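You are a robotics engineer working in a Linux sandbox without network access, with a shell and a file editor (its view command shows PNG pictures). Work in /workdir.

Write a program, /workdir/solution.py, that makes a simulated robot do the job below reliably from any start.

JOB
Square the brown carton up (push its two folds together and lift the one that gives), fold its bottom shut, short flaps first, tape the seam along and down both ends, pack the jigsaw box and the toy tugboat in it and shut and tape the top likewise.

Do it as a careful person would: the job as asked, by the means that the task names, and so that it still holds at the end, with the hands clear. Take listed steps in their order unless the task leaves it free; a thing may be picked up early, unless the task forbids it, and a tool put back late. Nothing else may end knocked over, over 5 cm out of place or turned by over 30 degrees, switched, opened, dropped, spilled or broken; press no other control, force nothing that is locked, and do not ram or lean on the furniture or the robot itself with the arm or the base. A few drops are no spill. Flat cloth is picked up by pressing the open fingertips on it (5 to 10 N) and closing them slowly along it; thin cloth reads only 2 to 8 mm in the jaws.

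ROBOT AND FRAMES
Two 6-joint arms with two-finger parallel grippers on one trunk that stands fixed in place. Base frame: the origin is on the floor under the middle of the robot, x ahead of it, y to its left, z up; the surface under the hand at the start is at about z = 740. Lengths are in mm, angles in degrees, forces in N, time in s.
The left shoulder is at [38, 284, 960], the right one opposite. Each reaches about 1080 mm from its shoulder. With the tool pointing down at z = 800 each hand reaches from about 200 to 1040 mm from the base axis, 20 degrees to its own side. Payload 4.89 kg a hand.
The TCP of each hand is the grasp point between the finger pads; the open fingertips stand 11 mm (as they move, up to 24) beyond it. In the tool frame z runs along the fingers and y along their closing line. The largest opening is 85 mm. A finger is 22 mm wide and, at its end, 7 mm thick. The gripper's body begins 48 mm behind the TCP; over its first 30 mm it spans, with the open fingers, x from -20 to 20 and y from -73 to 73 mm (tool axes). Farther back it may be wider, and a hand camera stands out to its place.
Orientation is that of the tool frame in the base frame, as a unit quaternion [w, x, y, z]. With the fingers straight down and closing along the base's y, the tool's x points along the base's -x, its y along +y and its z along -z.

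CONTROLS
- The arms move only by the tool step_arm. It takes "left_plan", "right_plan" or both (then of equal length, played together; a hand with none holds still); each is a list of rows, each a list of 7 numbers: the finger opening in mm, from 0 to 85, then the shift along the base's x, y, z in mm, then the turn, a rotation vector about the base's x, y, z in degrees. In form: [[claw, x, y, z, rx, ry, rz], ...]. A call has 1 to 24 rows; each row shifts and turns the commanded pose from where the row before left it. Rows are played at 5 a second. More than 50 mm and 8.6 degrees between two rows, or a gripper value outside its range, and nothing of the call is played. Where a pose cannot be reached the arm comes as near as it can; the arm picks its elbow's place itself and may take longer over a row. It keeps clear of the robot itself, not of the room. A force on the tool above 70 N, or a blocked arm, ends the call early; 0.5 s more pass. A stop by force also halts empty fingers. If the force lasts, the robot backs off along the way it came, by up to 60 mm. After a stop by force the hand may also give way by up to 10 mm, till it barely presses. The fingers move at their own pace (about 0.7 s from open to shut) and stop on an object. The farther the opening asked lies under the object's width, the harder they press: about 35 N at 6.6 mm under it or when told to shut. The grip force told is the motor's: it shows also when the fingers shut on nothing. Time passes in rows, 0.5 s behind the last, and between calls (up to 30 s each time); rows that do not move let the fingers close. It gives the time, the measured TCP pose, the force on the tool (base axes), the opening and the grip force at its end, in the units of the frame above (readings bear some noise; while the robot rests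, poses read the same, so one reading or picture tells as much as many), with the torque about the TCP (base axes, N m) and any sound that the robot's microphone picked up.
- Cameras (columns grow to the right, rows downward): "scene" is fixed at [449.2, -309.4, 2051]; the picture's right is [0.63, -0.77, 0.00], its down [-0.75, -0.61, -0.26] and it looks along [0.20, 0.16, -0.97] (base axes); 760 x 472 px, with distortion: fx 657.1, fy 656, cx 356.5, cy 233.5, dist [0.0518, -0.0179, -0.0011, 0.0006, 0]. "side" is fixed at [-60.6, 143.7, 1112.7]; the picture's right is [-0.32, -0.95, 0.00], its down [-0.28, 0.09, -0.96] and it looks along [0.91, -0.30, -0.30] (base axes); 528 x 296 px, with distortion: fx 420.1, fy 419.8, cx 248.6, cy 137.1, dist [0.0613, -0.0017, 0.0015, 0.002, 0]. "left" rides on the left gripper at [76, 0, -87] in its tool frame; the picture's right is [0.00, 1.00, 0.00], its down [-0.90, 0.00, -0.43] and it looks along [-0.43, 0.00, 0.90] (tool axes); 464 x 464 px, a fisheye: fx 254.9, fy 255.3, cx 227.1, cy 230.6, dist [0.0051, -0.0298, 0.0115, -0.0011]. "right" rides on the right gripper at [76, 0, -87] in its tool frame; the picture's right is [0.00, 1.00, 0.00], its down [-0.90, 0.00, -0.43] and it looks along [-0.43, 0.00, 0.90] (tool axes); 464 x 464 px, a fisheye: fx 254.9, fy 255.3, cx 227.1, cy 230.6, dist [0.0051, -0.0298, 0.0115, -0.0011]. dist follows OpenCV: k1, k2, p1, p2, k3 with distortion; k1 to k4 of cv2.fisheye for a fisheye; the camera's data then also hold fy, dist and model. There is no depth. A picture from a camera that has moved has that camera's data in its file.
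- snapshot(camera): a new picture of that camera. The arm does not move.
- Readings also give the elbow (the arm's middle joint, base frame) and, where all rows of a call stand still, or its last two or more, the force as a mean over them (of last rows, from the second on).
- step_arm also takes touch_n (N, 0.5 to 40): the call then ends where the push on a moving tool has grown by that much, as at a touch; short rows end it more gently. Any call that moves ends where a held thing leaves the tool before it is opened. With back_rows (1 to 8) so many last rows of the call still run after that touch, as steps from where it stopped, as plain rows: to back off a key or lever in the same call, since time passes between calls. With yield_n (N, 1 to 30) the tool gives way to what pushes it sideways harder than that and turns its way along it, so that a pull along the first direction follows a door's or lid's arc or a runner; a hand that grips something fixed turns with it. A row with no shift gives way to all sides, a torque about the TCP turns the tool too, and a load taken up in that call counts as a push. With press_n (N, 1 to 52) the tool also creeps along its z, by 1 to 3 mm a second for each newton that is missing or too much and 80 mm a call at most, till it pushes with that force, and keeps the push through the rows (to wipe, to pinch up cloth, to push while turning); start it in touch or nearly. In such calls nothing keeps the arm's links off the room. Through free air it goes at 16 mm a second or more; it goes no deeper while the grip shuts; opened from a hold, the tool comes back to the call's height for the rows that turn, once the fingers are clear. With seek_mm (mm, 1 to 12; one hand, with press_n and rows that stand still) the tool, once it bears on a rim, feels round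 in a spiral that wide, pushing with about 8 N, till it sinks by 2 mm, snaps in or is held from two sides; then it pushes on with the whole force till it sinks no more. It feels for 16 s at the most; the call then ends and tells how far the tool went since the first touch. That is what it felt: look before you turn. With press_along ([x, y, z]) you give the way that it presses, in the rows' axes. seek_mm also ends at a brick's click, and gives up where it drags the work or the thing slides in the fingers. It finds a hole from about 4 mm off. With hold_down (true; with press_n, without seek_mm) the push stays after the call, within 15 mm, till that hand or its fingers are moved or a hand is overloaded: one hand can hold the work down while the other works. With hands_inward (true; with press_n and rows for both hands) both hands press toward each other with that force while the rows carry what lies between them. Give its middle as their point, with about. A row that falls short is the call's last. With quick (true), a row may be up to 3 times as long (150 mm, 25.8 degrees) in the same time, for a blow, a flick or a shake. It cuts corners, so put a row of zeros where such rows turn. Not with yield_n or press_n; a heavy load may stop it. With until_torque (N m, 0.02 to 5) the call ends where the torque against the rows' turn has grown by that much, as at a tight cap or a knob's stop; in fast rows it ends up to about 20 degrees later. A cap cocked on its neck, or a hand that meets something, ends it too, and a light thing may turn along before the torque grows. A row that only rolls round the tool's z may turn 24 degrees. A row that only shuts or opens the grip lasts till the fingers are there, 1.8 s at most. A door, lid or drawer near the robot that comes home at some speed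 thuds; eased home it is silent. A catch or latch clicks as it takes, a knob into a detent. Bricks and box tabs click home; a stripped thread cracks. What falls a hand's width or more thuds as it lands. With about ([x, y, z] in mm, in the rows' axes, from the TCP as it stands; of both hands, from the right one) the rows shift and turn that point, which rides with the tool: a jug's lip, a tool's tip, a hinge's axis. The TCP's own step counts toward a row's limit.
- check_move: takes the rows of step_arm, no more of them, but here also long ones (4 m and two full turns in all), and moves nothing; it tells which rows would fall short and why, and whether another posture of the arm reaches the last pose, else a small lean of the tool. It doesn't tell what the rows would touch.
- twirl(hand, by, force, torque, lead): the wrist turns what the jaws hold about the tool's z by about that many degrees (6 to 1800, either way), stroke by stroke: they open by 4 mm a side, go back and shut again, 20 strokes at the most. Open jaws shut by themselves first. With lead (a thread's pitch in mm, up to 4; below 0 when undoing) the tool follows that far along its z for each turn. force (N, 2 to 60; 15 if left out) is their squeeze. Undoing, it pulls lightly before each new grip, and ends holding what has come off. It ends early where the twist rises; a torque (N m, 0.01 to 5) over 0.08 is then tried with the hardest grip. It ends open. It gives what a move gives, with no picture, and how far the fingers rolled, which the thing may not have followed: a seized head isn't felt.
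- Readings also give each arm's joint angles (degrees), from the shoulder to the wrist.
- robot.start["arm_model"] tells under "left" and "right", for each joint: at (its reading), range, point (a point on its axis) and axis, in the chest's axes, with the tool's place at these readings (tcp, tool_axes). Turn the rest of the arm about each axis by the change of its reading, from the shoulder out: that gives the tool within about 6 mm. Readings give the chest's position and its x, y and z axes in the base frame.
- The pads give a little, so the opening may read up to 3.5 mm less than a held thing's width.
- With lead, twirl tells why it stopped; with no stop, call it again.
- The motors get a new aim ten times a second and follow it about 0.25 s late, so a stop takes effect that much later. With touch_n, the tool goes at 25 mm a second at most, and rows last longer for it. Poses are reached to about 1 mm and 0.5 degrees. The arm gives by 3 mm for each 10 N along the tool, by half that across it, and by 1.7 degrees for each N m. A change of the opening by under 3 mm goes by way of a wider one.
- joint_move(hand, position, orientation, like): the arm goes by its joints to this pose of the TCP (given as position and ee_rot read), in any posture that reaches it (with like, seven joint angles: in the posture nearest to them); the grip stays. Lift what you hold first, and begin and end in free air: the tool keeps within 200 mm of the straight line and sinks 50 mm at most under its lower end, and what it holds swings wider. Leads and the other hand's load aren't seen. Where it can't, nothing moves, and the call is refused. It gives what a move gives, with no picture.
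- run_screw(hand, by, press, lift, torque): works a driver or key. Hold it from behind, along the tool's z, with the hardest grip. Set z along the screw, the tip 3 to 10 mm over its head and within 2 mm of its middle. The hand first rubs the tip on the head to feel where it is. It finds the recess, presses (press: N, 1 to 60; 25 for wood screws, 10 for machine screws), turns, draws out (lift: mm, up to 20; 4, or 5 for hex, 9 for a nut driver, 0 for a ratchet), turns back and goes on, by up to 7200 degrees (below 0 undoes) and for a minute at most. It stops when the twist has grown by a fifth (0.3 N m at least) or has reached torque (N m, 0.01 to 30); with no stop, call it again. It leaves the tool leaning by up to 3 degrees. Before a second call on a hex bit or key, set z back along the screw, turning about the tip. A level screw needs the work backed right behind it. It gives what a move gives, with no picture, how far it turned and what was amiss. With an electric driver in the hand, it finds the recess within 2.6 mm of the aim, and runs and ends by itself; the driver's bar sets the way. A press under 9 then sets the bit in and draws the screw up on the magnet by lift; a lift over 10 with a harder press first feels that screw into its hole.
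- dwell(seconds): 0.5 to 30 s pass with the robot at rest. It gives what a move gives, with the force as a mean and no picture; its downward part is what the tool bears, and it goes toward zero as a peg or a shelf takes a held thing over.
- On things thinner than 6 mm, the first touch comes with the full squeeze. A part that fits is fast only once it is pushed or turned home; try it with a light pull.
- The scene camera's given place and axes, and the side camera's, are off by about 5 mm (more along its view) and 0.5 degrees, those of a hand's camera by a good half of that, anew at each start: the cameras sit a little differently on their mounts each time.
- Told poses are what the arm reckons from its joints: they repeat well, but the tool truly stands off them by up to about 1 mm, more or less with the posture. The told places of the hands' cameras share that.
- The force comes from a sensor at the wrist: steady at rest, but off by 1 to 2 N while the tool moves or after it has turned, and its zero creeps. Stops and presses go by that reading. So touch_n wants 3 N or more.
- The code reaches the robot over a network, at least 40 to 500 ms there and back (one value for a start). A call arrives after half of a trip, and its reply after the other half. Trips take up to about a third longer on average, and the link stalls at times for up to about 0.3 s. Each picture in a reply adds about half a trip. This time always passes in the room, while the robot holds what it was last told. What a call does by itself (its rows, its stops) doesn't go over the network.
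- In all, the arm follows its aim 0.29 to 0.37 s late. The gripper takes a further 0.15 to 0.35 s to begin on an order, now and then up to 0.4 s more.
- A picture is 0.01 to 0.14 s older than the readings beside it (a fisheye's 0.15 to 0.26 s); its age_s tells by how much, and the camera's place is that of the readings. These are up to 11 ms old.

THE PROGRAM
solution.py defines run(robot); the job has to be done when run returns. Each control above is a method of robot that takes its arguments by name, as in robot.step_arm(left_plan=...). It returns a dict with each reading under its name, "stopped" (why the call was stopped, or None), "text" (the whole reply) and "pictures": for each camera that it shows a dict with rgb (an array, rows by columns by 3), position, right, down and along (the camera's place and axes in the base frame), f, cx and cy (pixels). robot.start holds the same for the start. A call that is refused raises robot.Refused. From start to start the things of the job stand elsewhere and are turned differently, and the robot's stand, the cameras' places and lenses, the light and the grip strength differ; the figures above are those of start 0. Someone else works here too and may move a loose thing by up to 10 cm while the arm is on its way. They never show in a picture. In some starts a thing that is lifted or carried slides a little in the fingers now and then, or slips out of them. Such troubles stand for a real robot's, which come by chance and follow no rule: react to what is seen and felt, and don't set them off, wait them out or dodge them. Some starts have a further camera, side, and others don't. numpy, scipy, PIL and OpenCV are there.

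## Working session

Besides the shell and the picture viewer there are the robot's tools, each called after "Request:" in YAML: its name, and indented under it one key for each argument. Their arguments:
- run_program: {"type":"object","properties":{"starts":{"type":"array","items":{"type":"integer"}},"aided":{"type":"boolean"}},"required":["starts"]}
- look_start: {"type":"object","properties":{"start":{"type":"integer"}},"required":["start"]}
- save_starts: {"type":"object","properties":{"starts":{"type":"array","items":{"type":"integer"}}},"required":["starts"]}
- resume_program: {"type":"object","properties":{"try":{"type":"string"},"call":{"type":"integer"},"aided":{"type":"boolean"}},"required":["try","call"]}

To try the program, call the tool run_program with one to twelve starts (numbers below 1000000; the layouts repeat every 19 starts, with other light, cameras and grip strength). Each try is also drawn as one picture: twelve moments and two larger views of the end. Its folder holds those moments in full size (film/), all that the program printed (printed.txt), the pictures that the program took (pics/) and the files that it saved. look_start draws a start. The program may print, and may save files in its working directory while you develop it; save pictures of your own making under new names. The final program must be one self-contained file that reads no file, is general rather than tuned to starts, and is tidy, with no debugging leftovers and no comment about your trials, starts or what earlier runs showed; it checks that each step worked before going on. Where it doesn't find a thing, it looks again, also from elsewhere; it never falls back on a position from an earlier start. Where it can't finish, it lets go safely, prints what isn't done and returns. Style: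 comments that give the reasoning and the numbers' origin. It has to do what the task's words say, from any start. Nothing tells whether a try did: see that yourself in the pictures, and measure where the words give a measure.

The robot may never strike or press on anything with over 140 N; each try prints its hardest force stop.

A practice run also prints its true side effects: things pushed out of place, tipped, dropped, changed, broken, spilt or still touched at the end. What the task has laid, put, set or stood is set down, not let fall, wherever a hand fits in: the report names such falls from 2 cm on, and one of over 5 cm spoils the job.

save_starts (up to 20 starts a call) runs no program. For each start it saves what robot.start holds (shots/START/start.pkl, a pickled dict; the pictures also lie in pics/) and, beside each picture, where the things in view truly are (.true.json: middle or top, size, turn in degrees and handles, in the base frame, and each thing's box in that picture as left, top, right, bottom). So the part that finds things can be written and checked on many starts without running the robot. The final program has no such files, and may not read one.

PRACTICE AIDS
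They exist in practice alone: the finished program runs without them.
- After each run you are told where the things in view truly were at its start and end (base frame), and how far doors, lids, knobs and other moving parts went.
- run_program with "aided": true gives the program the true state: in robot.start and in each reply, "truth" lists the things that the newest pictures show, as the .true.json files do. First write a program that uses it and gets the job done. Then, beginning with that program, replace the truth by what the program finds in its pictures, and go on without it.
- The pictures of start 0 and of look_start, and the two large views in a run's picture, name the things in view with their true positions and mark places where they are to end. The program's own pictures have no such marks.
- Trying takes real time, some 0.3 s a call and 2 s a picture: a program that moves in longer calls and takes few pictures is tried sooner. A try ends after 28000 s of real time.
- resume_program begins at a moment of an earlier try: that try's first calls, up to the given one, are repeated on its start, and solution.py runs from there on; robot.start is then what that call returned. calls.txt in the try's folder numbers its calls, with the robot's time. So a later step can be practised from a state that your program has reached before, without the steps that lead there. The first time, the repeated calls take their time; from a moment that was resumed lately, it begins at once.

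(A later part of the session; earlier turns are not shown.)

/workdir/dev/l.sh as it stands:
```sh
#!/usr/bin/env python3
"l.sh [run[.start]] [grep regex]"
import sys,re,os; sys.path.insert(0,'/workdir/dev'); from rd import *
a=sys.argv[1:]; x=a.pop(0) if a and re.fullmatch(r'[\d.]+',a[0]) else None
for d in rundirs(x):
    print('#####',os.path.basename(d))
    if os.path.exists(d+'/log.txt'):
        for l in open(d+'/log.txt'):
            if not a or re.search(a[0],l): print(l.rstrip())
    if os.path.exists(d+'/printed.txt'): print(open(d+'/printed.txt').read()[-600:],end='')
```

Request:
run_program:
  starts: [109,101]
  aided: true

```text
start 109: the program ran to its end; ended at 306 s after 93 calls; force stops 0; side effects: none; picture: runs/052_start109/film.png
truly, at the start (base frame, mm): brown carton middle [573.0, 72.0, 742.0], turned -34.0 degrees; jigsaw box middle [561.0, 296.0, 760.0], turned -10.0 degrees; brown carton inside top [546.0, 31.0, 818.0], turned -34.0 degrees; toy tugboat middle [328.0, 158.0, 763.0], turned -134.0 degrees; brown carton back bottom flap middle [645.0, -90.0, 751.0], turned to 0.0 degrees (shut 90.0, open 0.0); brown carton right bottom flap middle [676.0, -106.0, 744.0], turned to -0.0 degrees (shut 90.0, open 0.0); brown carton front bottom flap middle [521.0, -6.0, 742.0], turned to 0.0 degrees (shut 90.0, open 0.0); brown carton left bottom flap middle [494.0, 17.0, 748.0], turned to 0.0 degrees (shut 90.0, open 0.0); brown carton back wall middle [698.0, -12.0, 751.0], turned to 178.0 degrees (shut 90.0, open 0.0); brown carton right wall middle [727.0, -32.0, 744.0], turned to 2.0 degrees (shut 90.0, open 0.0); brown carton left wall middle [544.0, 92.0, 748.0], turned to 2.0 degrees (shut 90.0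, open 0.0); brown carton left top flap middle [595.0, 166.0, 748.0], turned to 0.0 degrees (shut 90.0, open 0.0); brown carton back top flap middle [750.0, 66.0, 751.0], turned to 0.0 degrees (shut 90.0, open 0.0); brown carton right top flap middle [777.0, 43.0, 744.0], turned to -0.0 degrees (shut 90.0, open 0.0); brown carton front top flap middle [626.0, 150.0, 742.0], turned to 0.0 degrees (shut 90.0, open 0.0)
truly, at the end (base frame, mm): brown carton middle [627.0, -46.0, 871.0], turned -10.0 degrees; jigsaw box middle [561.0, 296.0, 760.0], turned -10.0 degrees; brown carton inside top [640.0, 29.0, 921.0], turned -10.0 degrees; toy tugboat middle [328.0, 158.0, 763.0], turned -134.0 degrees; brown carton left bottom flap middle [529.0, 48.0, 961.0], turned to -0.1 degrees (shut 90.0, open 0.0); brown carton back bottom flap middle [653.0, 105.0, 965.0], turned to 0.0 degrees (shut 90.0, open 0.0); brown carton front bottom flap middle [627.0, -46.0, 965.0], turned to 0.0 degrees (shut 90.0, open 0.0); brown carton left wall middle [529.0, 48.0, 871.0], turned to 89.8 degrees (shut 90.0, open 0.0); brown carton back wall middle [653.0, 105.0, 871.0], turned to 90.2 degrees (shut 90.0, open 0.0); brown carton right bottom flap middle [750.0, 11.0, 961.0], turned to -0.2 degrees (shut 90.0, open 0.0); brown carton right wall middle [750.0, 11.0, 871.0], turned to 89.8 degrees (shut 90.0, open 0.0); brown carton left top flap middle [529.0, 48.0, 782.0], turned to 0.0 degrees (shut 90.0, open 0.0); brown carton back top flap middle [653.0, 105.0, 778.0], turned to 0.3 degrees (shut 90.0, open 0.0); brown carton front top flap middle [627.0, -46.0, 778.0], turned to 0.1 degrees (shut 90.0, open 0.0); brown carton right top flap middle [750.0, 11.0, 782.0], turned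 to -0.0 degrees (shut 90.0, open 0.0)
truly, parts that move: brown carton back bottom flap turns from 90 (shut) to 0 (open) degrees: 0 at the start, 0 to 0 on the way, 0 at the end; brown carton right bottom flap turns from 90 (shut) to 0 (open) degrees: -0 at the start, -0.2 to 0.2 on the way, -0.2 at the end; brown carton front bottom flap turns from 90 (shut) to 0 (open) degrees: 0 at the start, 0 to 0 on the way, 0 at the end; brown carton left bottom flap turns from 90 (shut) to 0 (open) degrees: 0 at the start, -0.1 to 0.3 on the way, -0.1 at the end; brown carton back wall turns from 90 (shut) to 0 (open) degrees: 178 at the start, 50.6 to 178 on the way, 90.2 at the end; brown carton right wall turns from 90 (shut) to 0 (open) degrees: 2 at the start, 2 to 129.4 on the way, 89.8 at the end; brown carton left wall turns from 90 (shut) to 0 (open) degrees: 2 at the start, 2 to 129.4 on the way, 89.8 at the end; brown carton left top flap turns from 90 (shut) to 0 (open) degrees: 0 at the start, 0 to 0 on the way, 0 at the end
The carton is packed and taped.

start 101: the program ran to its end; ended at 355 s after 90 calls; force stops 0; side effects: none; picture: runs/052_start101/film.png
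truly, at the start (base frame, mm): brown carton middle [616.0, -41.0, 742.0], turned -61.0 degrees; jigsaw box middle [607.0, 234.0, 760.0], turned -92.0 degrees; brown carton inside top [573.0, -65.0, 818.0], turned -61.0 degrees; toy tugboat middle [473.0, 194.0, 763.0], turned -154.0 degrees; brown carton right bottom flap middle [628.0, -247.0, 744.0], turned to -0.0 degrees (shut 90.0, open 0.0); brown carton right wall middle [706.0, -203.0, 744.0], turned to 2.0 degrees (shut 90.0, open 0.0); brown carton back bottom flap middle [607.0, -218.0, 751.0], turned to 0.0 degrees (shut 90.0, open 0.0); brown carton back wall middle [689.0, -172.0, 751.0], turned to 178.0 degrees (shut 90.0, open 0.0); brown carton right top flap middle [785.0, -159.0, 744.0], turned to -0.0 degrees (shut 90.0, open 0.0); brown carton back top flap middle [771.0, -126.0, 751.0], turned to 0.0 degrees (shut 90.0, open 0.0); brown carton front bottom flap middle [534.0, -87.0, 742.0], turned to 0.0 degrees (shut 90.0, open 0.0); brown carton left bottom flap middle [520.0, -54.0, 748.0], turned to 0.0 degrees (shut 90.0, open 0.0); brown carton left wall middle [599.0, -11.0, 748.0], turned to 2.0 degrees (shut 90.0, open 0.0); brown carton front top flap middle [698.0, 4.0, 742.0], turned to 0.0 degrees (shut 90.0, open 0.0); red tape gun middle [989.0, -237.0, 769.0], turned 31.0 degrees; brown carton left top flap middle [677.0, 33.0, 748.0], turned to 0.0 degrees (shut 90.0, open 0.0)
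truly, at the end (base frame, mm): jigsaw box middle [607.0, 234.0, 760.0], turned -92.0 degrees; brown carton inside top [573.0, -65.0, 818.0], turned -61.0 degrees; toy tugboat middle [473.0, 194.0, 763.0], turned -154.0 degrees
truly, parts that move: brown carton right bottom flap turns from 90 (shut) to 0 (open) degrees: -0 at the start, -0 to -0 on the way, -0 at the end; brown carton right wall turns from 90 (shut) to 0 (open) degrees: 2 at the start, 2 to 2 on the way, 2 at the end; brown carton back bottom flap turns from 90 (shut) to 0 (open) degrees: 0 at the start, 0 to 0 on the way, 0 at the end; brown carton back wall turns from 90 (shut) to 0 (open) degrees: 178 at the start, 178 to 178 on the way, 178 at the end; brown carton right top flap turns from 90 (shut) to 0 (open) degrees: -0 at the start, -0 to -0 on the way, -0 at the end; brown carton back top flap turns from 90 (shut) to 0 (open) degrees: 0 at the start, 0 to 0 on the way, 0 at the end; brown carton front bottom flap turns from 90 (shut) to 0 (open) degrees: 0 at the start, 0 to 0 on the way, 0 at the end; brown carton left bottom flap turns from 90 (shut) to 0 (open) degrees: 0 at the start, 0 to 0 on the way, 0 at the end
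Trouble while trying to bring them within reach: didn't feel the gun under the fingers.
Trouble while trying to bring them within reach: didn't feel the gun under the fingers.
Trouble while trying to bring them within reach: didn't feel the gun under the fingers.
Trouble while trying to bring them within reach: didn't feel the gun under the fingers.
Not done: bring them within reach; square the carton up; stand it bottom up; set it straight; put the tape gun back.
```

```bash
cd /workdir/dev; ./l.sh | cut -c1-170
```

```text
##### 052_start101
== 0 find the things call 0 t=0 real=0 C[616,-41,742] y-61 t0 W=2
  calib err [-1.2,-1.7,0.1]
  edges [(41, 245), (-49, 19)] leaflet [942,153,784] true [936,153,873] shift [-8,-17,0]
== 1 bring them within reach call 21 t=70 real=78 C[616,-41,742] y-61 t0 W=2
  check#24 gun True m0.94 s1.00 [858,-356,211] err[-131.5,-118.9,0.4]
  plan drag gun [858,-356,211] -> [878,-390,271] ['right'] False [-71,0,-71]
  check#28 gun True m0.60 s1.00 [859,-355,212] err[-130.5,-118.3,0.6]
  confirm#31 0.68/0.94
  FAIL#32 Failed("didn't feel the gun under the fingers") drag:1643 < fetch:1663 < arrange:1673 C[616,-41,742] y-61 t0 W=2
  let go C[616,-41,742] y-61 t0 W=2
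== 1 bring them within reach call 38 t=141 real=163 C[616,-41,742] y-61 t0 W=2
  check#42 carton True m0.95 s0.85 [653,-108,-60] err[0.4,-1.3,1.0] C[616,-41,742] y-61 t0 W=2
  plan drag gun [859,-355,212] -> [879,-389,272] ['right'] False [-71,0,-71]
  check#45 gun True m0.60 s1.00 [859,-355,212] err[-129.8,-118.2,0.7]
  confirm#48 0.67/0.93
  FAIL#49 Failed("didn't feel the gun under the fingers") drag:1643 < fetch:1663 < arrange:1673 C[616,-41,742] y-61 t0 W=2
  let go C[616,-41,742] y-61 t0 W=2
== 1 bring them within reach call 55 t=213 real=257 C[616,-41,742] y-61 t0 W=2
  check#59 carton True m0.93 s0.86 [653,-108,-60] err[0.5,-1.2,1.2] C[616,-41,742] y-61 t0 W=2
  plan drag gun [859,-355,212] -> [880,-389,272] ['right'] False [-71,0,-71]
  check#62 gun True m0.63 s1.00 [857,-356,212] err[-131.7,-119.2,0.8]
  confirm#65 0.67/0.94
  FAIL#66 Failed("didn't feel the gun under the fingers") drag:1643 < fetch:1663 < arrange:1673 C[616,-41,742] y-61 t0 W=2
  let go C[616,-41,742] y-61 t0 W=2
== 1 bring them within reach call 72 t=286 real=359 C[616,-41,742] y-61 t0 W=2
  check#76 carton True m0.94 s0.86 [653,-108,-60] err[0.4,-1.6,1.2] C[616,-41,742] y-61 t0 W=2
  plan drag gun [857,-356,212] -> [878,-390,272] ['right'] False [-71,0,-71]
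  check#79 gun True m0.63 s1.00 [856,-357,212] err[-132.5,-119.8,0.7]
  confirm#82 0.68/0.93
  FAIL#83 Failed("didn't feel the gun under the fingers") drag:1643 < fetch:1663 < arrange:1673 C[616,-41,742] y-61 t0 W=2
  let go C[616,-41,742] y-61 t0 W=2
== 99 end call 90 t=354 real=451 C[616,-41,742] y-61 t0 W=2
Trouble while trying to bring them within reach: didn't feel the gun under the fingers.
Trouble while trying to bring them within reach: didn't feel the gun under the fingers.
Trouble while trying to bring them within reach: didn't feel the gun under the fingers.
Trouble while trying to bring them within reach: didn't feel the gun under the fingers.
Not done: bring them within reach; square the carton up; stand it bottom up; set it straight; put the tape gun back.
##### 052_start109
== 0 find the things call 0 t=0 real=0 C[573,72,742] y-34 t0 W=2
  calib err [1.4,-0.7,-0.1]
  edges [(42, 268), (-48, -11)] leaflet [955,200,784] true [948,197,873] shift [-3,-13,0]
== 1 bring them within reach call 20 t=66 real=79 C[573,72,742] y-34 t0 W=2
== 2 square the carton up call 20 t=66 real=79 C[573,72,742] y-34 t0 W=2
  check#25 carton True m0.98 s1.00 [637,29,-34] err[1.5,-0.9,-0.1] C[573,72,742] y-34 t0 W=2
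  spot [640,29,-10] landing [575,71,-75]
  confirm#28 0.77/0.23
   !36 stopped in row 8 (left hand): the held thing left the tool
== 3 stand it bottom up call 43 t=156 real=216 C[577,65,742] y-75 t0 W=75
  check#48 carton True m0.96 s0.98 [581,47,-75] err[-0.8,0.8,0.0] C[577,65,742] y-75 t0 W=75
  check#53 carton True m0.89 s0.86 [581,47,-75] err[-0.7,0.6,0.1] C[577,65,742] y-75 t0 W=75
  check#71 carton True m0.91 s0.92 [579,48,-75] err[-0.7,1.2,0.2] C[505,28,871] y-75 t90 W=89
== 4 set it straight call 71 t=251 real=339 C[505,28,871] y-75 t90 W=89
  check#73 carton True m0.90 s0.93 [579,48,-75] err[-0.7,1.0,0.2] C[505,28,871] y-75 t90 W=89
  check#78 carton True m0.85 s0.85 [579,48,-75] err[-0.4,0.7,0.2] C[505,28,871] y-75 t90 W=89
  check#92 carton True m0.89 s0.92 [639,31,-10] err[-0.7,1.4,-0.1] C[627,-46,871] y-10 t90 W=90
== 16 put the tape gun back call 92 t=305 real=418 C[627,-46,871] y-10 t90 W=90
== 99 end call 93 t=305 real=420 C[627,-46,871] y-10 t90 W=90
The carton is packed and taped.
```

```bash
cd /workdir; grep -n "def \|^class \|^[A-Z_]* = " src/p2_vision.py src/p5_job.py | head -220
```

```text
src/p2_vision.py:5:def ramp(value, low, high):
src/p2_vision.py:9:class View:
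src/p2_vision.py:17:    def __init__(self, picture, arms=()):
src/p2_vision.py:38:    def correct(self, error):
src/p2_vision.py:44:    def _grey(chroma):
src/p2_vision.py:56:    def mask(self, colour):
src/p2_vision.py:78:    def _filled(self, m):
src/p2_vision.py:85:    def project(self, points):
src/p2_vision.py:100:    def _at(self, image, points):
src/p2_vision.py:103:    def sample(self, colour, points):
src/p2_vision.py:107:    def difference(self, first, second):
src/p2_vision.py:115:GRID = 5.0
src/p2_vision.py:116:GRID_POINTS = np.stack(np.meshgrid(np.arange(150, 1400, GRID), np.arange(-900, 800, GRID), [TABLE],
src/p2_vision.py:124:def outline(shape, place, eye):
src/p2_vision.py:144:    def covered(mm):
src/p2_vision.py:151:def contrast(views, shape, place, trials, widths):
src/p2_vision.py:170:def judge(views, shape, place):
src/p2_vision.py:176:def refine(views, shape, place, width=12.0):
src/p2_vision.py:188:def search(views, shape, seeds, yaws, spread):
src/p2_vision.py:201:def calibrate(views, shape, place):
src/p2_vision.py:236:def patches(view, shape, limit=4):
src/p2_vision.py:247:def table_edges(views, known_spot):
src/p2_vision.py:281:HALF_TUBE = HALF_WALL + FLAP
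src/p2_vision.py:283:FLAP_INSET = 4.0            # a flap is this much narrower than its wall, on either side
src/p2_vision.py:284:SHORT_HINGE_DROP = 4.0      # the short flaps hinge lower, so that the long ones shut over them
src/p2_vision.py:285:LONG_FLAP_HALF = LONG_HINGES / 2 - FLAP_INSET
src/p2_vision.py:286:FLAT_CARTON = Shape([cuboid(both(186), both(HALF_TUBE), (0, 10))], 'card', 180)
src/p2_vision.py:289:def panels(opening, upper=(0, 0), lower=(0, 0)):
src/p2_vision.py:307:def lying_tube(opening):
src/p2_vision.py:313:def standing_box(hinge, long=90, short=90, opening=90):
src/p2_vision.py:321:HULL = [(u, side * v) for u, v in ((-53, 15), (-25, 20), (8, 22.5), (32, 15), (53, 1)) for side in (-1, 1)]
src/p2_vision.py:322:TOYS = {'jigsaw box': [Shape([cuboid(both(65), both(wide / 2), (0, high))], 'green', 180)
src/p2_vision.py:328:GUN_MIDDLE = 29.0                               # height of its middle plane
src/p2_vision.py:329:GUN_ROLL_TOP = 54.0
src/p2_vision.py:330:GUN_HUB = np.array([36.5, 7.0, 0.0])            # from here on: about that plane
src/p2_vision.py:331:GUN_ROLLER = np.array([141.5, -50.5, 0.0])
src/p2_vision.py:332:GUN = Shape([np.array([GUN_HUB + 34 * heading(a) + UP * 2 * GUN_MIDDLE for a in range(0, 360, 20)]),
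src/p2_vision.py:334:GUN_BLOCKS = (cuboid((-20, 95), (-50, 63), (0, 58)), cuboid((95, 155), (-64, -10), (0, 58)),
src/p2_vision.py:338:LEAFLET = Shape([np.array([(u, v, z) for u in both(210) for v, z in ((0, 0), (135, 265))], float)], 'white', 360)
src/p2_vision.py:339:LEAFLET_BLOCKS = [cuboid(both(210), (32 * k, 195), (0, 89 * (k + 1))) for k in range(3)]
src/p2_vision.py:340:BEHIND_LEAFLET = cuboid(both(1500), (280, 400), (0, 1200))      # kept clear, for the room's wall
src/p5_job.py:5:TOY_LOAD = np.array([(x, 0, 22, 36) for x in (-42, 0, 42)], float)     # with room for it to slide down
src/p5_job.py:7:GRIP_WIDTHS = {'carton': (1.3, 5.7), 'gun': (18, 26), 'jigsaw box': (35, 58), 'toy tugboat': (17, 48)}
src/p5_job.py:8:SPREAD = range(-36, -5, 6)     # where the long top flaps may rest after they have been bent outward
src/p5_job.py:9:TRIES = 4
src/p5_job.py:10:GOOD_MATCH = 0.55       # a true outline scores 0.7 to 1, a chance one under 0.4
src/p5_job.py:13:class Job:
src/p5_job.py:14:    def __init__(self, robot):
src/p5_job.py:31:    def note(self, name, place, shape=None):
src/p5_job.py:36:    def free_hands(self):
src/p5_job.py:39:    def spotted(self, views, shapes, near=None):
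src/p5_job.py:49:    def find(self, name, *shapes):
src/p5_job.py:71:    def look_at(self, hand, target, distance, rolls=(180, 120, -120, 60, -60, 0), side=None, slants=(15, 30, 45)):
src/p5_job.py:83:    def check(self, name, hands, shapes=None):
src/p5_job.py:91:        def best(start):
src/p5_job.py:109:    def watch_others(self, name, views):
src/p5_job.py:122:    def measure(self, name, shapes=None):
src/p5_job.py:135:    def approach(self, name, hover, shapes=None):
src/p5_job.py:157:    def still_there(self, name, hands):
src/p5_job.py:163:    def confirm(self, name, hands):
src/p5_job.py:170:    def chosen(choice, what):
src/p5_job.py:176:    def survey(self):
src/p5_job.py:206:    def find_leaflet(self, view, carton):
src/p5_job.py:221:    def calibrate_cameras(self):
src/p5_job.py:243:    def descend(self, step, what, touch=5):
src/p5_job.py:248:    def expect_held(self, name, *hands):
src/p5_job.py:254:    def pinch(self, name, *hands):
src/p5_job.py:258:    def set_down(self, above, depth, name):
src/p5_job.py:266:    def reach_for(self, name, step_at, short=0):
src/p5_job.py:277:    def pick_up(self, name, hand, aim_at, load):
src/p5_job.py:284:    def put_back(self, hand):
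src/p5_job.py:297:    def drag(self, name, goal):
src/p5_job.py:323:    def fetch(self, name, room_at):
src/p5_job.py:335:    def arrange(self):
src/p5_job.py:342:    def square(self):
src/p5_job.py:361:        def pressing(place, opening, tilt, force=None):
src/p5_job.py:364:        def tips():
src/p5_job.py:397:    def work_spots(self):
src/p5_job.py:403:    def plan_standing(self, front):
src/p5_job.py:417:    def stand_up(self):
src/p5_job.py:426:    def set_straight(self):
src/p5_job.py:460:    def reach_flaps(self, hinge, long, short_angle):
src/p5_job.py:462:        def fold(box):
src/p5_job.py:469:    def fold_short_flaps(self, hinge, again=False):
src/p5_job.py:482:    def fold_long_flaps(self, hinge):
src/p5_job.py:502:    def room_for_gun(self, place, box):
src/p5_job.py:510:    def gun_in_hand(self):
src/p5_job.py:519:    def bring_gun(self, goal):
src/p5_job.py:531:    def return_gun(self):
src/p5_job.py:541:    def hold_down(self, aim, force):
src/p5_job.py:557:    def tape(self, hinge):
src/p5_job.py:588:    def check_tape(self, hinge):
src/p5_job.py:609:    def tip_on_side(self):
src/p5_job.py:615:    def tip_upright(self):
src/p5_job.py:619:    def tip(self, clamp, start, end, before, after):
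src/p5_job.py:626:        def turned():
src/p5_job.py:634:        def held(z, pitch, extra):
src/p5_job.py:663:    def spread_flaps(self):
src/p5_job.py:665:        def inside(box):
src/p5_job.py:680:    def in_carton(self, name, hand):
src/p5_job.py:685:    def pack(self, name):
src/p5_job.py:720:    def let_go(self):
src/p5_job.py:757:    def attempt(self, name, step):
src/p5_job.py:774:    def work(self):
src/p5_job.py:782:    def steps(self):
src/p5_job.py:803:class Roller:
src/p5_job.py:813:    def __init__(self, arms, box, hinge):
src/p5_job.py:819:    def give(self, push, pitch):
src/p5_job.py:824:    def go(self, *stops, stride=5.0):
src/p5_job.py:834:    def press(self, *stops, tries=2, stride=5.0):
src/p5_job.py:848:    def up_far_end(self):
src/p5_job.py:861:    def along_top(self, end):
src/p5_job.py:866:    def down_near_end(self):
src/p5_job.py:886:def run(robot):
```

```bash
cd /workdir; sed -n 1,400p src/p2_vision.py
```

```text
# ---------------------------------------------------------------- seeing

def ramp(value, low, high):
    return np.clip((value - low) / (high - low), 0, 1)


class View:
    """One picture, with its camera and with masks of the colours that matter.

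    Colours are told by the logarithms of red over green and of green over blue, less those of the
    grey table. That takes out shadows, exposure and each camera's colour cast. In these terms the
    card is (0.12, 0.26) and the wooden floor (0.28, 0.12); tape, toys and gun are far stronger.
    """

    def __init__(self, picture, arms=()):
        self.eye = np.array(picture['position'], float)
        self.axes = np.array([picture[k] for k in ('right', 'down', 'along')], float)
        self.focal = np.array([picture['f'], picture.get('fy', picture['f'])])
        self.centre = np.array([picture['cx'], picture['cy']])
        self.fisheye = picture.get('model') == 'fisheye'
        self.dist = np.array(picture.get('dist', [0.0] * 5), float)
        rgb = cv2.GaussianBlur(np.asarray(picture['rgb'], np.float32), (0, 0), 0.7) + 3
        self.light = np.log(rgb.mean(2))
        chroma = np.log(rgb[..., :2] / rgb[..., 1:])
        self.red, self.yellow = np.moveaxis(chroma - self._grey(chroma[rgb.min(2) > 60]), 2, 0)
        # Nothing is known where it is black (fingers, the fisheye's rim) or behind an arm.
        hidden = (rgb.max(2) < 34).astype(np.uint8)
        for ball in (ball for arm in arms for ball in arm):
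            away = norm(ball[:3] - self.eye)
            if away > 1.5 * ball[3] and (ball[:3] - self.eye) @ self.axes[2] > 0.3 * away:
                middle = tuple(int(c) for c in np.clip(self.project(ball[:3]), -5000, 5000))
                cv2.circle(hidden, middle, int(self.focal[0] * np.arcsin(ball[3] / away) * 1.25), 1, -1)
        self.known = cv2.dilate(hidden, np.ones((3, 3), np.uint8)) == 0
        self.masks = {}

    def correct(self, error):
        """Move the camera by a shift (mm) and a turn (degrees) along its own axes."""
        self.eye = self.eye + error[:3] @ self.axes
        self.axes = Rotation.from_rotvec(error[3:], degrees=True).as_matrix().T @ self.axes

    @staticmethod
    def _grey(chroma):
        """The commonest of the nearly neutral colours."""
        pale = chroma[::5][((chroma[::5] > -0.1) & (chroma[::5] < 0.27)).all(1)]
        if len(pale) < 100:
            return np.float32([0.09, 0.09])
        grey = np.median(pale, 0)
        for _ in range(6):
            near = np.linalg.norm(pale - grey, axis=1) < 0.07
            if near.any():
                grey = pale[near].mean(0)
        return grey

    def mask(self, colour):
        """1 where the picture has this colour, 0 where not, NaN where it can't tell."""
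        if colour not in self.masks:
            r, y = self.red, self.yellow
            if colour == 'card':        # with tape on it or not; the sum is 0 for both table and floor
                m = ramp(y - 0.45 * r, 0.04, 0.16) * ramp(r, -0.12, -0.04)
            elif colour == 'red':       # tape gives 0 and the floor 0.22; the gun 1, but 0.5 under glare
                m = ramp(r - 0.5 * y, 0.35, 0.58)
            elif colour == 'green':
                m = self._filled(ramp(-r, 0.12, 0.4) * ramp(y, 0.0, 0.15))
            elif colour == 'blue':
                m = self._filled(ramp(-y, 0.12, 0.35) * ramp(-r, 0.05, 0.2))
            elif colour == 'floor':
                m = ramp(r - 0.46 * y, 0.07, 0.17) * ramp(-r, -0.7, -0.5) * ramp(-y, -0.35, -0.25)
            else:                       # white: between its print, paper is 1.3 to 1.5 times as bright as the table
                tint = np.abs(y) + np.abs(r)
                m = self.light - np.median(self.light[self.known & (tint < 0.06)]) - 1.2 * tint
                paper = np.clip(np.percentile(m[self.known], 99), 0.15, 0.5)
                m = cv2.morphologyEx(ramp(m, 0.35 * paper, 0.85 * paper), cv2.MORPH_CLOSE, np.ones((31, 31), np.uint8))
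            self.masks[colour] = np.where(self.known, m, np.nan).astype(np.float32)
        return self.masks[colour]

    def _filled(self, m):
        """Print, glare and the boat's cabin are holes in a toy's colour: fill each patch's hull."""
        solid = cv2.morphologyEx(((m > 0.5) & self.known).astype(np.uint8), cv2.MORPH_CLOSE, np.ones((5, 5), np.uint8))
        for contour in cv2.findContours(solid, cv2.RETR_EXTERNAL, cv2.CHAIN_APPROX_SIMPLE)[0]:
            cv2.fillConvexPoly(solid, cv2.convexHull(contour), 1)
        return np.maximum(m, cv2.erode(solid, np.ones((3, 3), np.uint8)))

    def project(self, points):
        d = (points - self.eye) @ self.axes.T
        flat, depth, k = d[..., :2], d[..., 2:], self.dist
        if self.fisheye:
            r = np.linalg.norm(flat, axis=-1, keepdims=True) + 1e-9
            t = np.minimum(np.arctan2(r, depth), 1.45)
            s = t * t
            flat = flat / r * t * (1 + s * (k[0] + s * (k[1] + s * (k[2] + s * k[3]))))
        else:
            flat = np.clip(flat / np.maximum(depth, 1e-3), -1.2, 1.2)
            s = (flat * flat).sum(-1, keepdims=True)
            skew = np.array([k[3], k[2]])
            flat = flat * (1 + s * (k[0] + s * (k[1] + s * k[4])) + 2 * (flat @ skew)[..., None]) + s * skew
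        return flat * self.focal + self.centre

    def _at(self, image, points):
        return cv2.remap(image, self.project(points).astype(np.float32), None, cv2.INTER_LINEAR, borderValue=np.nan)

    def sample(self, colour, points):
        """The colour's mask at the places where these points (a 2-D array of them) show."""
        return self._at(self.mask(colour), points)

    def difference(self, first, second):
        """How unlike the picture is at two rows of points, in colour and in brightness."""
        looks = [self._at(np.float32(image), np.array([first, second]))
                 for image in (self.red, self.yellow, self.light / 2)]
        return sum(np.abs(a - b) for a, b in looks)


# The table top within the arms' reach, as a grid with cells of GRID mm.
GRID = 5.0
GRID_POINTS = np.stack(np.meshgrid(np.arange(150, 1400, GRID), np.arange(-900, 800, GRID), [TABLE],
                                   indexing='ij'), -1)[:, :, 0]

# A thing's looks: convex parts (corners as u, v, height) of one colour, and its period in yaw.
Shape = namedtuple('Shape', 'parts colour period')
Sighting = namedtuple('Sighting', 'place match seen')


def outline(shape, place, eye):
    """Points along the shape's outline as seen from eye, and the way out at each, in its own frame."""
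    eye = (eye - place.at()) @ rot(UP, place.yaw)
    spacing = np.ptp(np.vstack(shape.parts), axis=0).max() / 26
    points, normals, cones = [], [], []
    for part in shape.parts:
        sight = part.mean(0) - eye
        d = (part - eye) @ frame(sight, np.array([0.83, 0.55, 0.09]))
        flat = (d[:, :2] / np.maximum(d[:, 2:], 1) * norm(sight)).astype(np.float32)
        ring = cv2.convexHull(flat, returnPoints=False)[:, 0]
        first, second = part[ring], part[np.roll(ring, -1)]
        sides = np.cross(second - first, first - eye)
        sides *= -np.sign(sides @ sight)[:, None] / (np.linalg.norm(sides, axis=1, keepdims=True) + 1e-9)
        cones.append(sides)
        for a, b, side in zip(first, second, sides):
            count = int(round(norm(cross(b - a, unit(a + b - 2 * eye))) / spacing))
            points += [a + (k + 0.5) / count * (b - a) for k in range(count)]
            normals += [side] * count
    points, normals = np.array(points), np.array(normals)

    def covered(mm):
        return np.any([((points + mm * normals - eye) @ sides.T < 0).all(1) for sides in cones], axis=0)
    # Keep only the points that have the thing on one side and nothing of it on the other.
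    keep = covered(-2) & covered(-6) & ~covered(1) & ~covered(6)
    return points[keep], normals[keep]


def contrast(views, shape, place, trials, widths):
    """For each trial (x, y, yaw) near place: how much more of the colour lies just inside the
    outline than just outside, and what share of the outline can be seen at all."""
    score, seen = np.zeros(len(trials)), np.zeros(len(trials))
    c, s = cosd(trials[:, 2:]), sind(trials[:, 2:])
    for view in views:
        points, normals = outline(shape, place, view.eye)
        for width in widths:
            local = np.vstack([points - width * normals, points + width * normals])
            world = np.stack([trials[:, :1] + c * local[:, 0] - s * local[:, 1],
                              trials[:, 1:2] + s * local[:, 0] + c * local[:, 1],
                              TABLE + local[:, 2] + 0 * c], -1)
            inner, outer = np.split(view.sample(shape.colour, world), 2, axis=1)
            step = np.clip(inner - outer, -1, 1)
            score += np.nan_to_num(step).mean(1)
            seen += np.isfinite(step).mean(1)
    return score / (len(views) * len(widths)), seen / (len(views) * len(widths))


def judge(views, shape, place):
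    """How well the outline fits at place, to within the few mm that shapes and cameras are known."""
    score, seen = contrast(views, shape, place, np.array([place]), (3.0, 5.0, 7.0))
    return Sighting(place, score[0] / max(seen[0], 0.4), seen[0])


def refine(views, shape, place, width=12.0):
    """Fit the outline ever more finely, starting about width mm off."""
    arm = np.linalg.norm(np.vstack(shape.parts)[:, :2], axis=1).max() * 0.7
    moves = np.array(list(product((0, -1, 1, -2, 2), repeat=3)), float) * [1, 1, np.degrees(1 / arm)]
    pixel = min(norm(view.eye - place.at()) / view.focal[0] for view in views)
    for size in width * 0.6 ** np.arange(7):
        trials = np.array(place) + moves * size / 2
        reach = max(size, 2.5 * pixel, 3.0)
        place = Place(*trials[contrast(views, shape, place, trials, (reach / 3, reach * 2 / 3, reach))[0].argmax()])
    return judge(views, shape, place)


def search(views, shape, seeds, yaws, spread):
    """The best sighting within spread mm of any seed (x, y), at any of these yaws."""
    step = min(14.0, np.ptp(np.vstack(shape.parts), axis=0).max() / 10)
    shifts = np.array(list(product(np.arange(-spread, spread + 1, step), repeat=2)))
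    found = []
    for seed, yaw in product(seeds, yaws):
        trials = np.column_stack([seed + shifts, np.full(len(shifts), yaw)])
        score = contrast(views, shape, Place(*seed, yaw), trials, (step,))[0]
        found.append((score.max(), Place(*trials[score.argmax()])))
    fits = [refine(views, shape, place, step) for _, place in sorted(found, reverse=True)[:5]]
    return max(fits, key=lambda fit: fit.match * min(fit.seen, 0.8), default=None)


def calibrate(views, shape, place):
    """Find how the hands' cameras sit on their mounts, from {hand: [views]} of one thing.

    A camera's error turns with the hand while the thing stays put, so views with the hand rolled
    opposite ways tell the two apart. Returns the thing's place and {hand: error for View.correct}.
    """
    # Unknowns: the thing's shift and turn, then each camera's. Their likely sizes keep the fit sane.
    likely = np.array([30, 30, 5] + [3, 3, 3, 0.3, 0.3, 0.3] * len(views))
    total = np.zeros(len(likely))
    for reach in (16, 10, 6, 5):
        rows, offsets = [np.diag(1 / likely)], [-total / likely]
        for k, view in ((k, view) for k, hand in enumerate(views) for view in views[hand]):
            points, normals = outline(shape, place, view.eye)
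            points, normals = place.points(points), normals @ rot(UP, place.yaw).T
            across = view.sample(shape.colour, points + np.linspace(-reach, reach, 21)[:, None, None] * normals)
            clean = np.isfinite(across).all(0) & (across[:3].min(0) > 0.7) & (across[-3:].max(0) < 0.3)
            # How the outline moves outward in the picture with each unknown.
            row = np.zeros((len(points), len(likely)))
            row[:, :2] = normals[:, :2]
            row[:, 2] = np.radians(np.cross(points - place.at(), normals)[:, 2])
            row[:, 3 + 6 * k:6 + 6 * k] = -normals @ view.axes.T
            row[:, 6 + 6 * k:9 + 6 * k] = -np.radians(np.cross(points - view.eye, normals) @ view.axes.T)
            offset = (across.mean(0) - 0.5) * 2.1 * reach
            weight = 0.5 / (1 + (offset[clean] / (reach / 3)) ** 2) ** 0.5
            rows.append(row[clean] * weight[:, None])
            offsets.append(offset[clean] * weight)
        step = np.linalg.lstsq(np.vstack(rows), np.concatenate(offsets), rcond=None)[0]
        total += step
        place = Place(*(place + step[:3]))
        for k, hand in enumerate(views):
            for view in views[hand]:
                view.correct(step[3 + 6 * k:9 + 6 * k])
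    return place, dict(zip(views, total[3:].reshape(-1, 6)))


def patches(view, shape, limit=4):
    """Middles (x, y) of those patches of the shape's colour whose size is nearest to the shape's."""
    part = np.vstack(shape.parts) if shape.colour == 'card' else shape.parts[0]
    grid = GRID_POINTS + UP * part[:, 2].max() * 0.8
    solid = (np.nan_to_num(view.sample(shape.colour, grid)) > 0.5).astype(np.uint8)
    _, _, stats, middles = cv2.connectedComponentsWithStats(solid)
    size = np.log(stats[1:, cv2.CC_STAT_AREA] * GRID ** 2 / cv2.contourArea(cv2.convexHull(np.float32(part[:, :2]))))
    return [GRID_POINTS[0, 0, :2] + GRID * middles[1 + i][::-1]
            for i in np.argsort(np.abs(size))[:limit] if -1.6 < size[i] < 1.6]


def table_edges(views, known_spot):
    """The straight borders between table and floor, as (inward normal, offset), the longest first."""
    # Glare hides the floor in places, but where any view has it there is no table.
    floor = np.fmax.reduce([view.sample('floor', GRID_POINTS) for view in views])
    # Colours blend into the floor's along the rim of anything red: drop such thin lines.
    broad = cv2.morphologyEx(np.nan_to_num(floor), cv2.MORPH_OPEN, np.ones((4, 4), np.uint8))
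    slope = np.stack(np.gradient(cv2.GaussianBlur(broad + 0 * floor, (5, 5), 1.0)), -1)
    steep = np.nan_to_num(np.linalg.norm(slope, axis=-1)) > 0.1
    points, slope = GRID_POINTS[steep], slope[steep]
    bare = known_spot - GRID_POINTS[broad > 0.5]
    lines = []
    for angle in range(360):
        inward = heading(angle)
        drop, depth = -slope @ inward[:2], (known_spot - points) @ inward
        facing = (drop > cosd(25) * np.linalg.norm(slope, axis=1)) & (depth > 60)
        # Summed over a strip, the drop of the floor's mask is the length of the border within it.
        lengths = np.bincount((depth[facing] / GRID).astype(int), drop[facing] * GRID, 160)[:160]
        lengths = np.convolve(lengths, np.ones(4), 'same')
        # Glare on the floor has borders too; the table ends no farther out than where floor first shows.
        ahead = (np.abs(bare @ heading(angle + 90)) < 120) & (bare @ inward > 0)
        area = np.cumsum(np.bincount((bare[ahead] @ inward / GRID).astype(int), minlength=160)[:160]) * GRID ** 2
        lengths[area > 240 * 30] = 0
        lines.append((lengths.max(), angle, known_spot @ inward - lengths.argmax() * GRID))
    longest = max(lines)[1]
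    sides = [max(line for line in lines if abs(wrap(line[1] - longest - turn)) <= 2) for turn in (0, 90, -90)]
    return [(heading(angle), offset) for length, angle, offset in sides if length > 100]


# ---------------------------------------------------------------- the things

# The carton, measured between the middles of its 3.5 mm board. It lies flat as two layers; the
# lower one has the front wall at its left. u runs from the left fold to the right one.
HALF_LONG, HALF_WIDE, BOARD = 112.0, 77.0, 3.5
HALF_WALL, FLAP = 56.5, 75.0
HALF_TUBE = HALF_WALL + FLAP
LONG_HINGES, SHORT_HINGES = 220.0, 150.0    # between the walls' hinge lines, inside the board
FLAP_INSET = 4.0            # a flap is this much narrower than its wall, on either side
SHORT_HINGE_DROP = 4.0      # the short flaps hinge lower, so that the long ones shut over them
LONG_FLAP_HALF = LONG_HINGES / 2 - FLAP_INSET
FLAT_CARTON = Shape([cuboid(both(186), both(HALF_TUBE), (0, 10))], 'card', 180)


def panels(opening, upper=(0, 0), lower=(0, 0)):
    """Walls and flaps of the carton, standing, about its middle.

    upper and lower are the angles of the (long, short) flaps at either end: 0 is open, 90 shut.
    """
    parts = []
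    long_wall, short_wall = heading(0) * LONG_HINGES / 2, heading(opening) * SHORT_HINGES / 2
    for kind, (wall, offset) in enumerate(((long_wall, short_wall), (short_wall, long_wall))):
        along, hinge = unit(wall), HALF_WALL - kind * SHORT_HINGE_DROP
        for middle in (offset, -offset):
            out = unit(middle - along * (middle @ along))
            parts.append(middle + cuboid(both(norm(wall)), (0, BOARD), both(hinge)) @ [along, out, UP])
            for end, angle in ((UP, upper[kind]), (-UP, lower[kind])):
                axes = [along, out * cosd(angle) + end * sind(angle), end * cosd(angle) - out * sind(angle)]
                parts.append(middle + end * hinge + cuboid(both(norm(wall) - FLAP_INSET), (0, BOARD), (0, FLAP)) @ axes)
    return parts


def lying_tube(opening):
    """The opened carton, lying on its front wall."""
    middle = UP * (SHORT_HINGES / 2 * sind(opening) + BOARD)
    return Shape([part[:, [0, 2, 1]] + middle for part in panels(opening)], 'card', 360)


def standing_box(hinge, long=90, short=90, opening=90):
    """The squared carton; its upper long flaps hinge at z = hinge, and the flaps there are at these angles."""
    lower = (90, 90) if hinge - TABLE < HALF_TUBE else (0, 0)
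    return Shape([part + UP * (hinge - TABLE - HALF_WALL) for part in panels(opening, (long, short), lower)],
                 'card', 180)


# Each toy as it lies at first, and on its side, as it may lie after a fall. The boat is known by its hull.
HULL = [(u, side * v) for u, v in ((-53, 15), (-25, 20), (8, 22.5), (32, 15), (53, 1)) for side in (-1, 1)]
TOYS = {'jigsaw box': [Shape([cuboid(both(65), both(wide / 2), (0, high))], 'green', 180)
                       for wide, high in ((55, 40), (40, 55))],
        'toy tugboat': [Shape([np.array([(u, v, z) for u, v in HULL for z in (0, 21)])], 'blue', 360),
                        Shape([np.array([(u, v, 22.5 + z) for u, z in HULL for v in both(10.5)])], 'blue', 360)]}

# The gun lies on its side, u toward its nose. Red are the hub of its roll and its handle.
GUN_MIDDLE = 29.0                               # height of its middle plane
GUN_ROLL_TOP = 54.0
GUN_HUB = np.array([36.5, 7.0, 0.0])            # from here on: about that plane
GUN_ROLLER = np.array([141.5, -50.5, 0.0])
GUN = Shape([np.array([GUN_HUB + 34 * heading(a) + UP * 2 * GUN_MIDDLE for a in range(0, 360, 20)]),
             cuboid((-153, -28), (-28, -6), (GUN_MIDDLE - 14, GUN_MIDDLE + 14))], 'red', 360)
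GUN_BLOCKS = (cuboid((-20, 95), (-50, 63), (0, 58)), cuboid((95, 155), (-64, -10), (0, 58)),
              cuboid((-154, -20), (-30, -4), (0, 46)))

# The leaflet is a board that leans back from its foot (its place) over a plate.
LEAFLET = Shape([np.array([(u, v, z) for u in both(210) for v, z in ((0, 0), (135, 265))], float)], 'white', 360)
LEAFLET_BLOCKS = [cuboid(both(210), (32 * k, 195), (0, 89 * (k + 1))) for k in range(3)]
BEHIND_LEAFLET = cuboid(both(1500), (280, 400), (0, 1200))      # kept clear, for the room's wall
```

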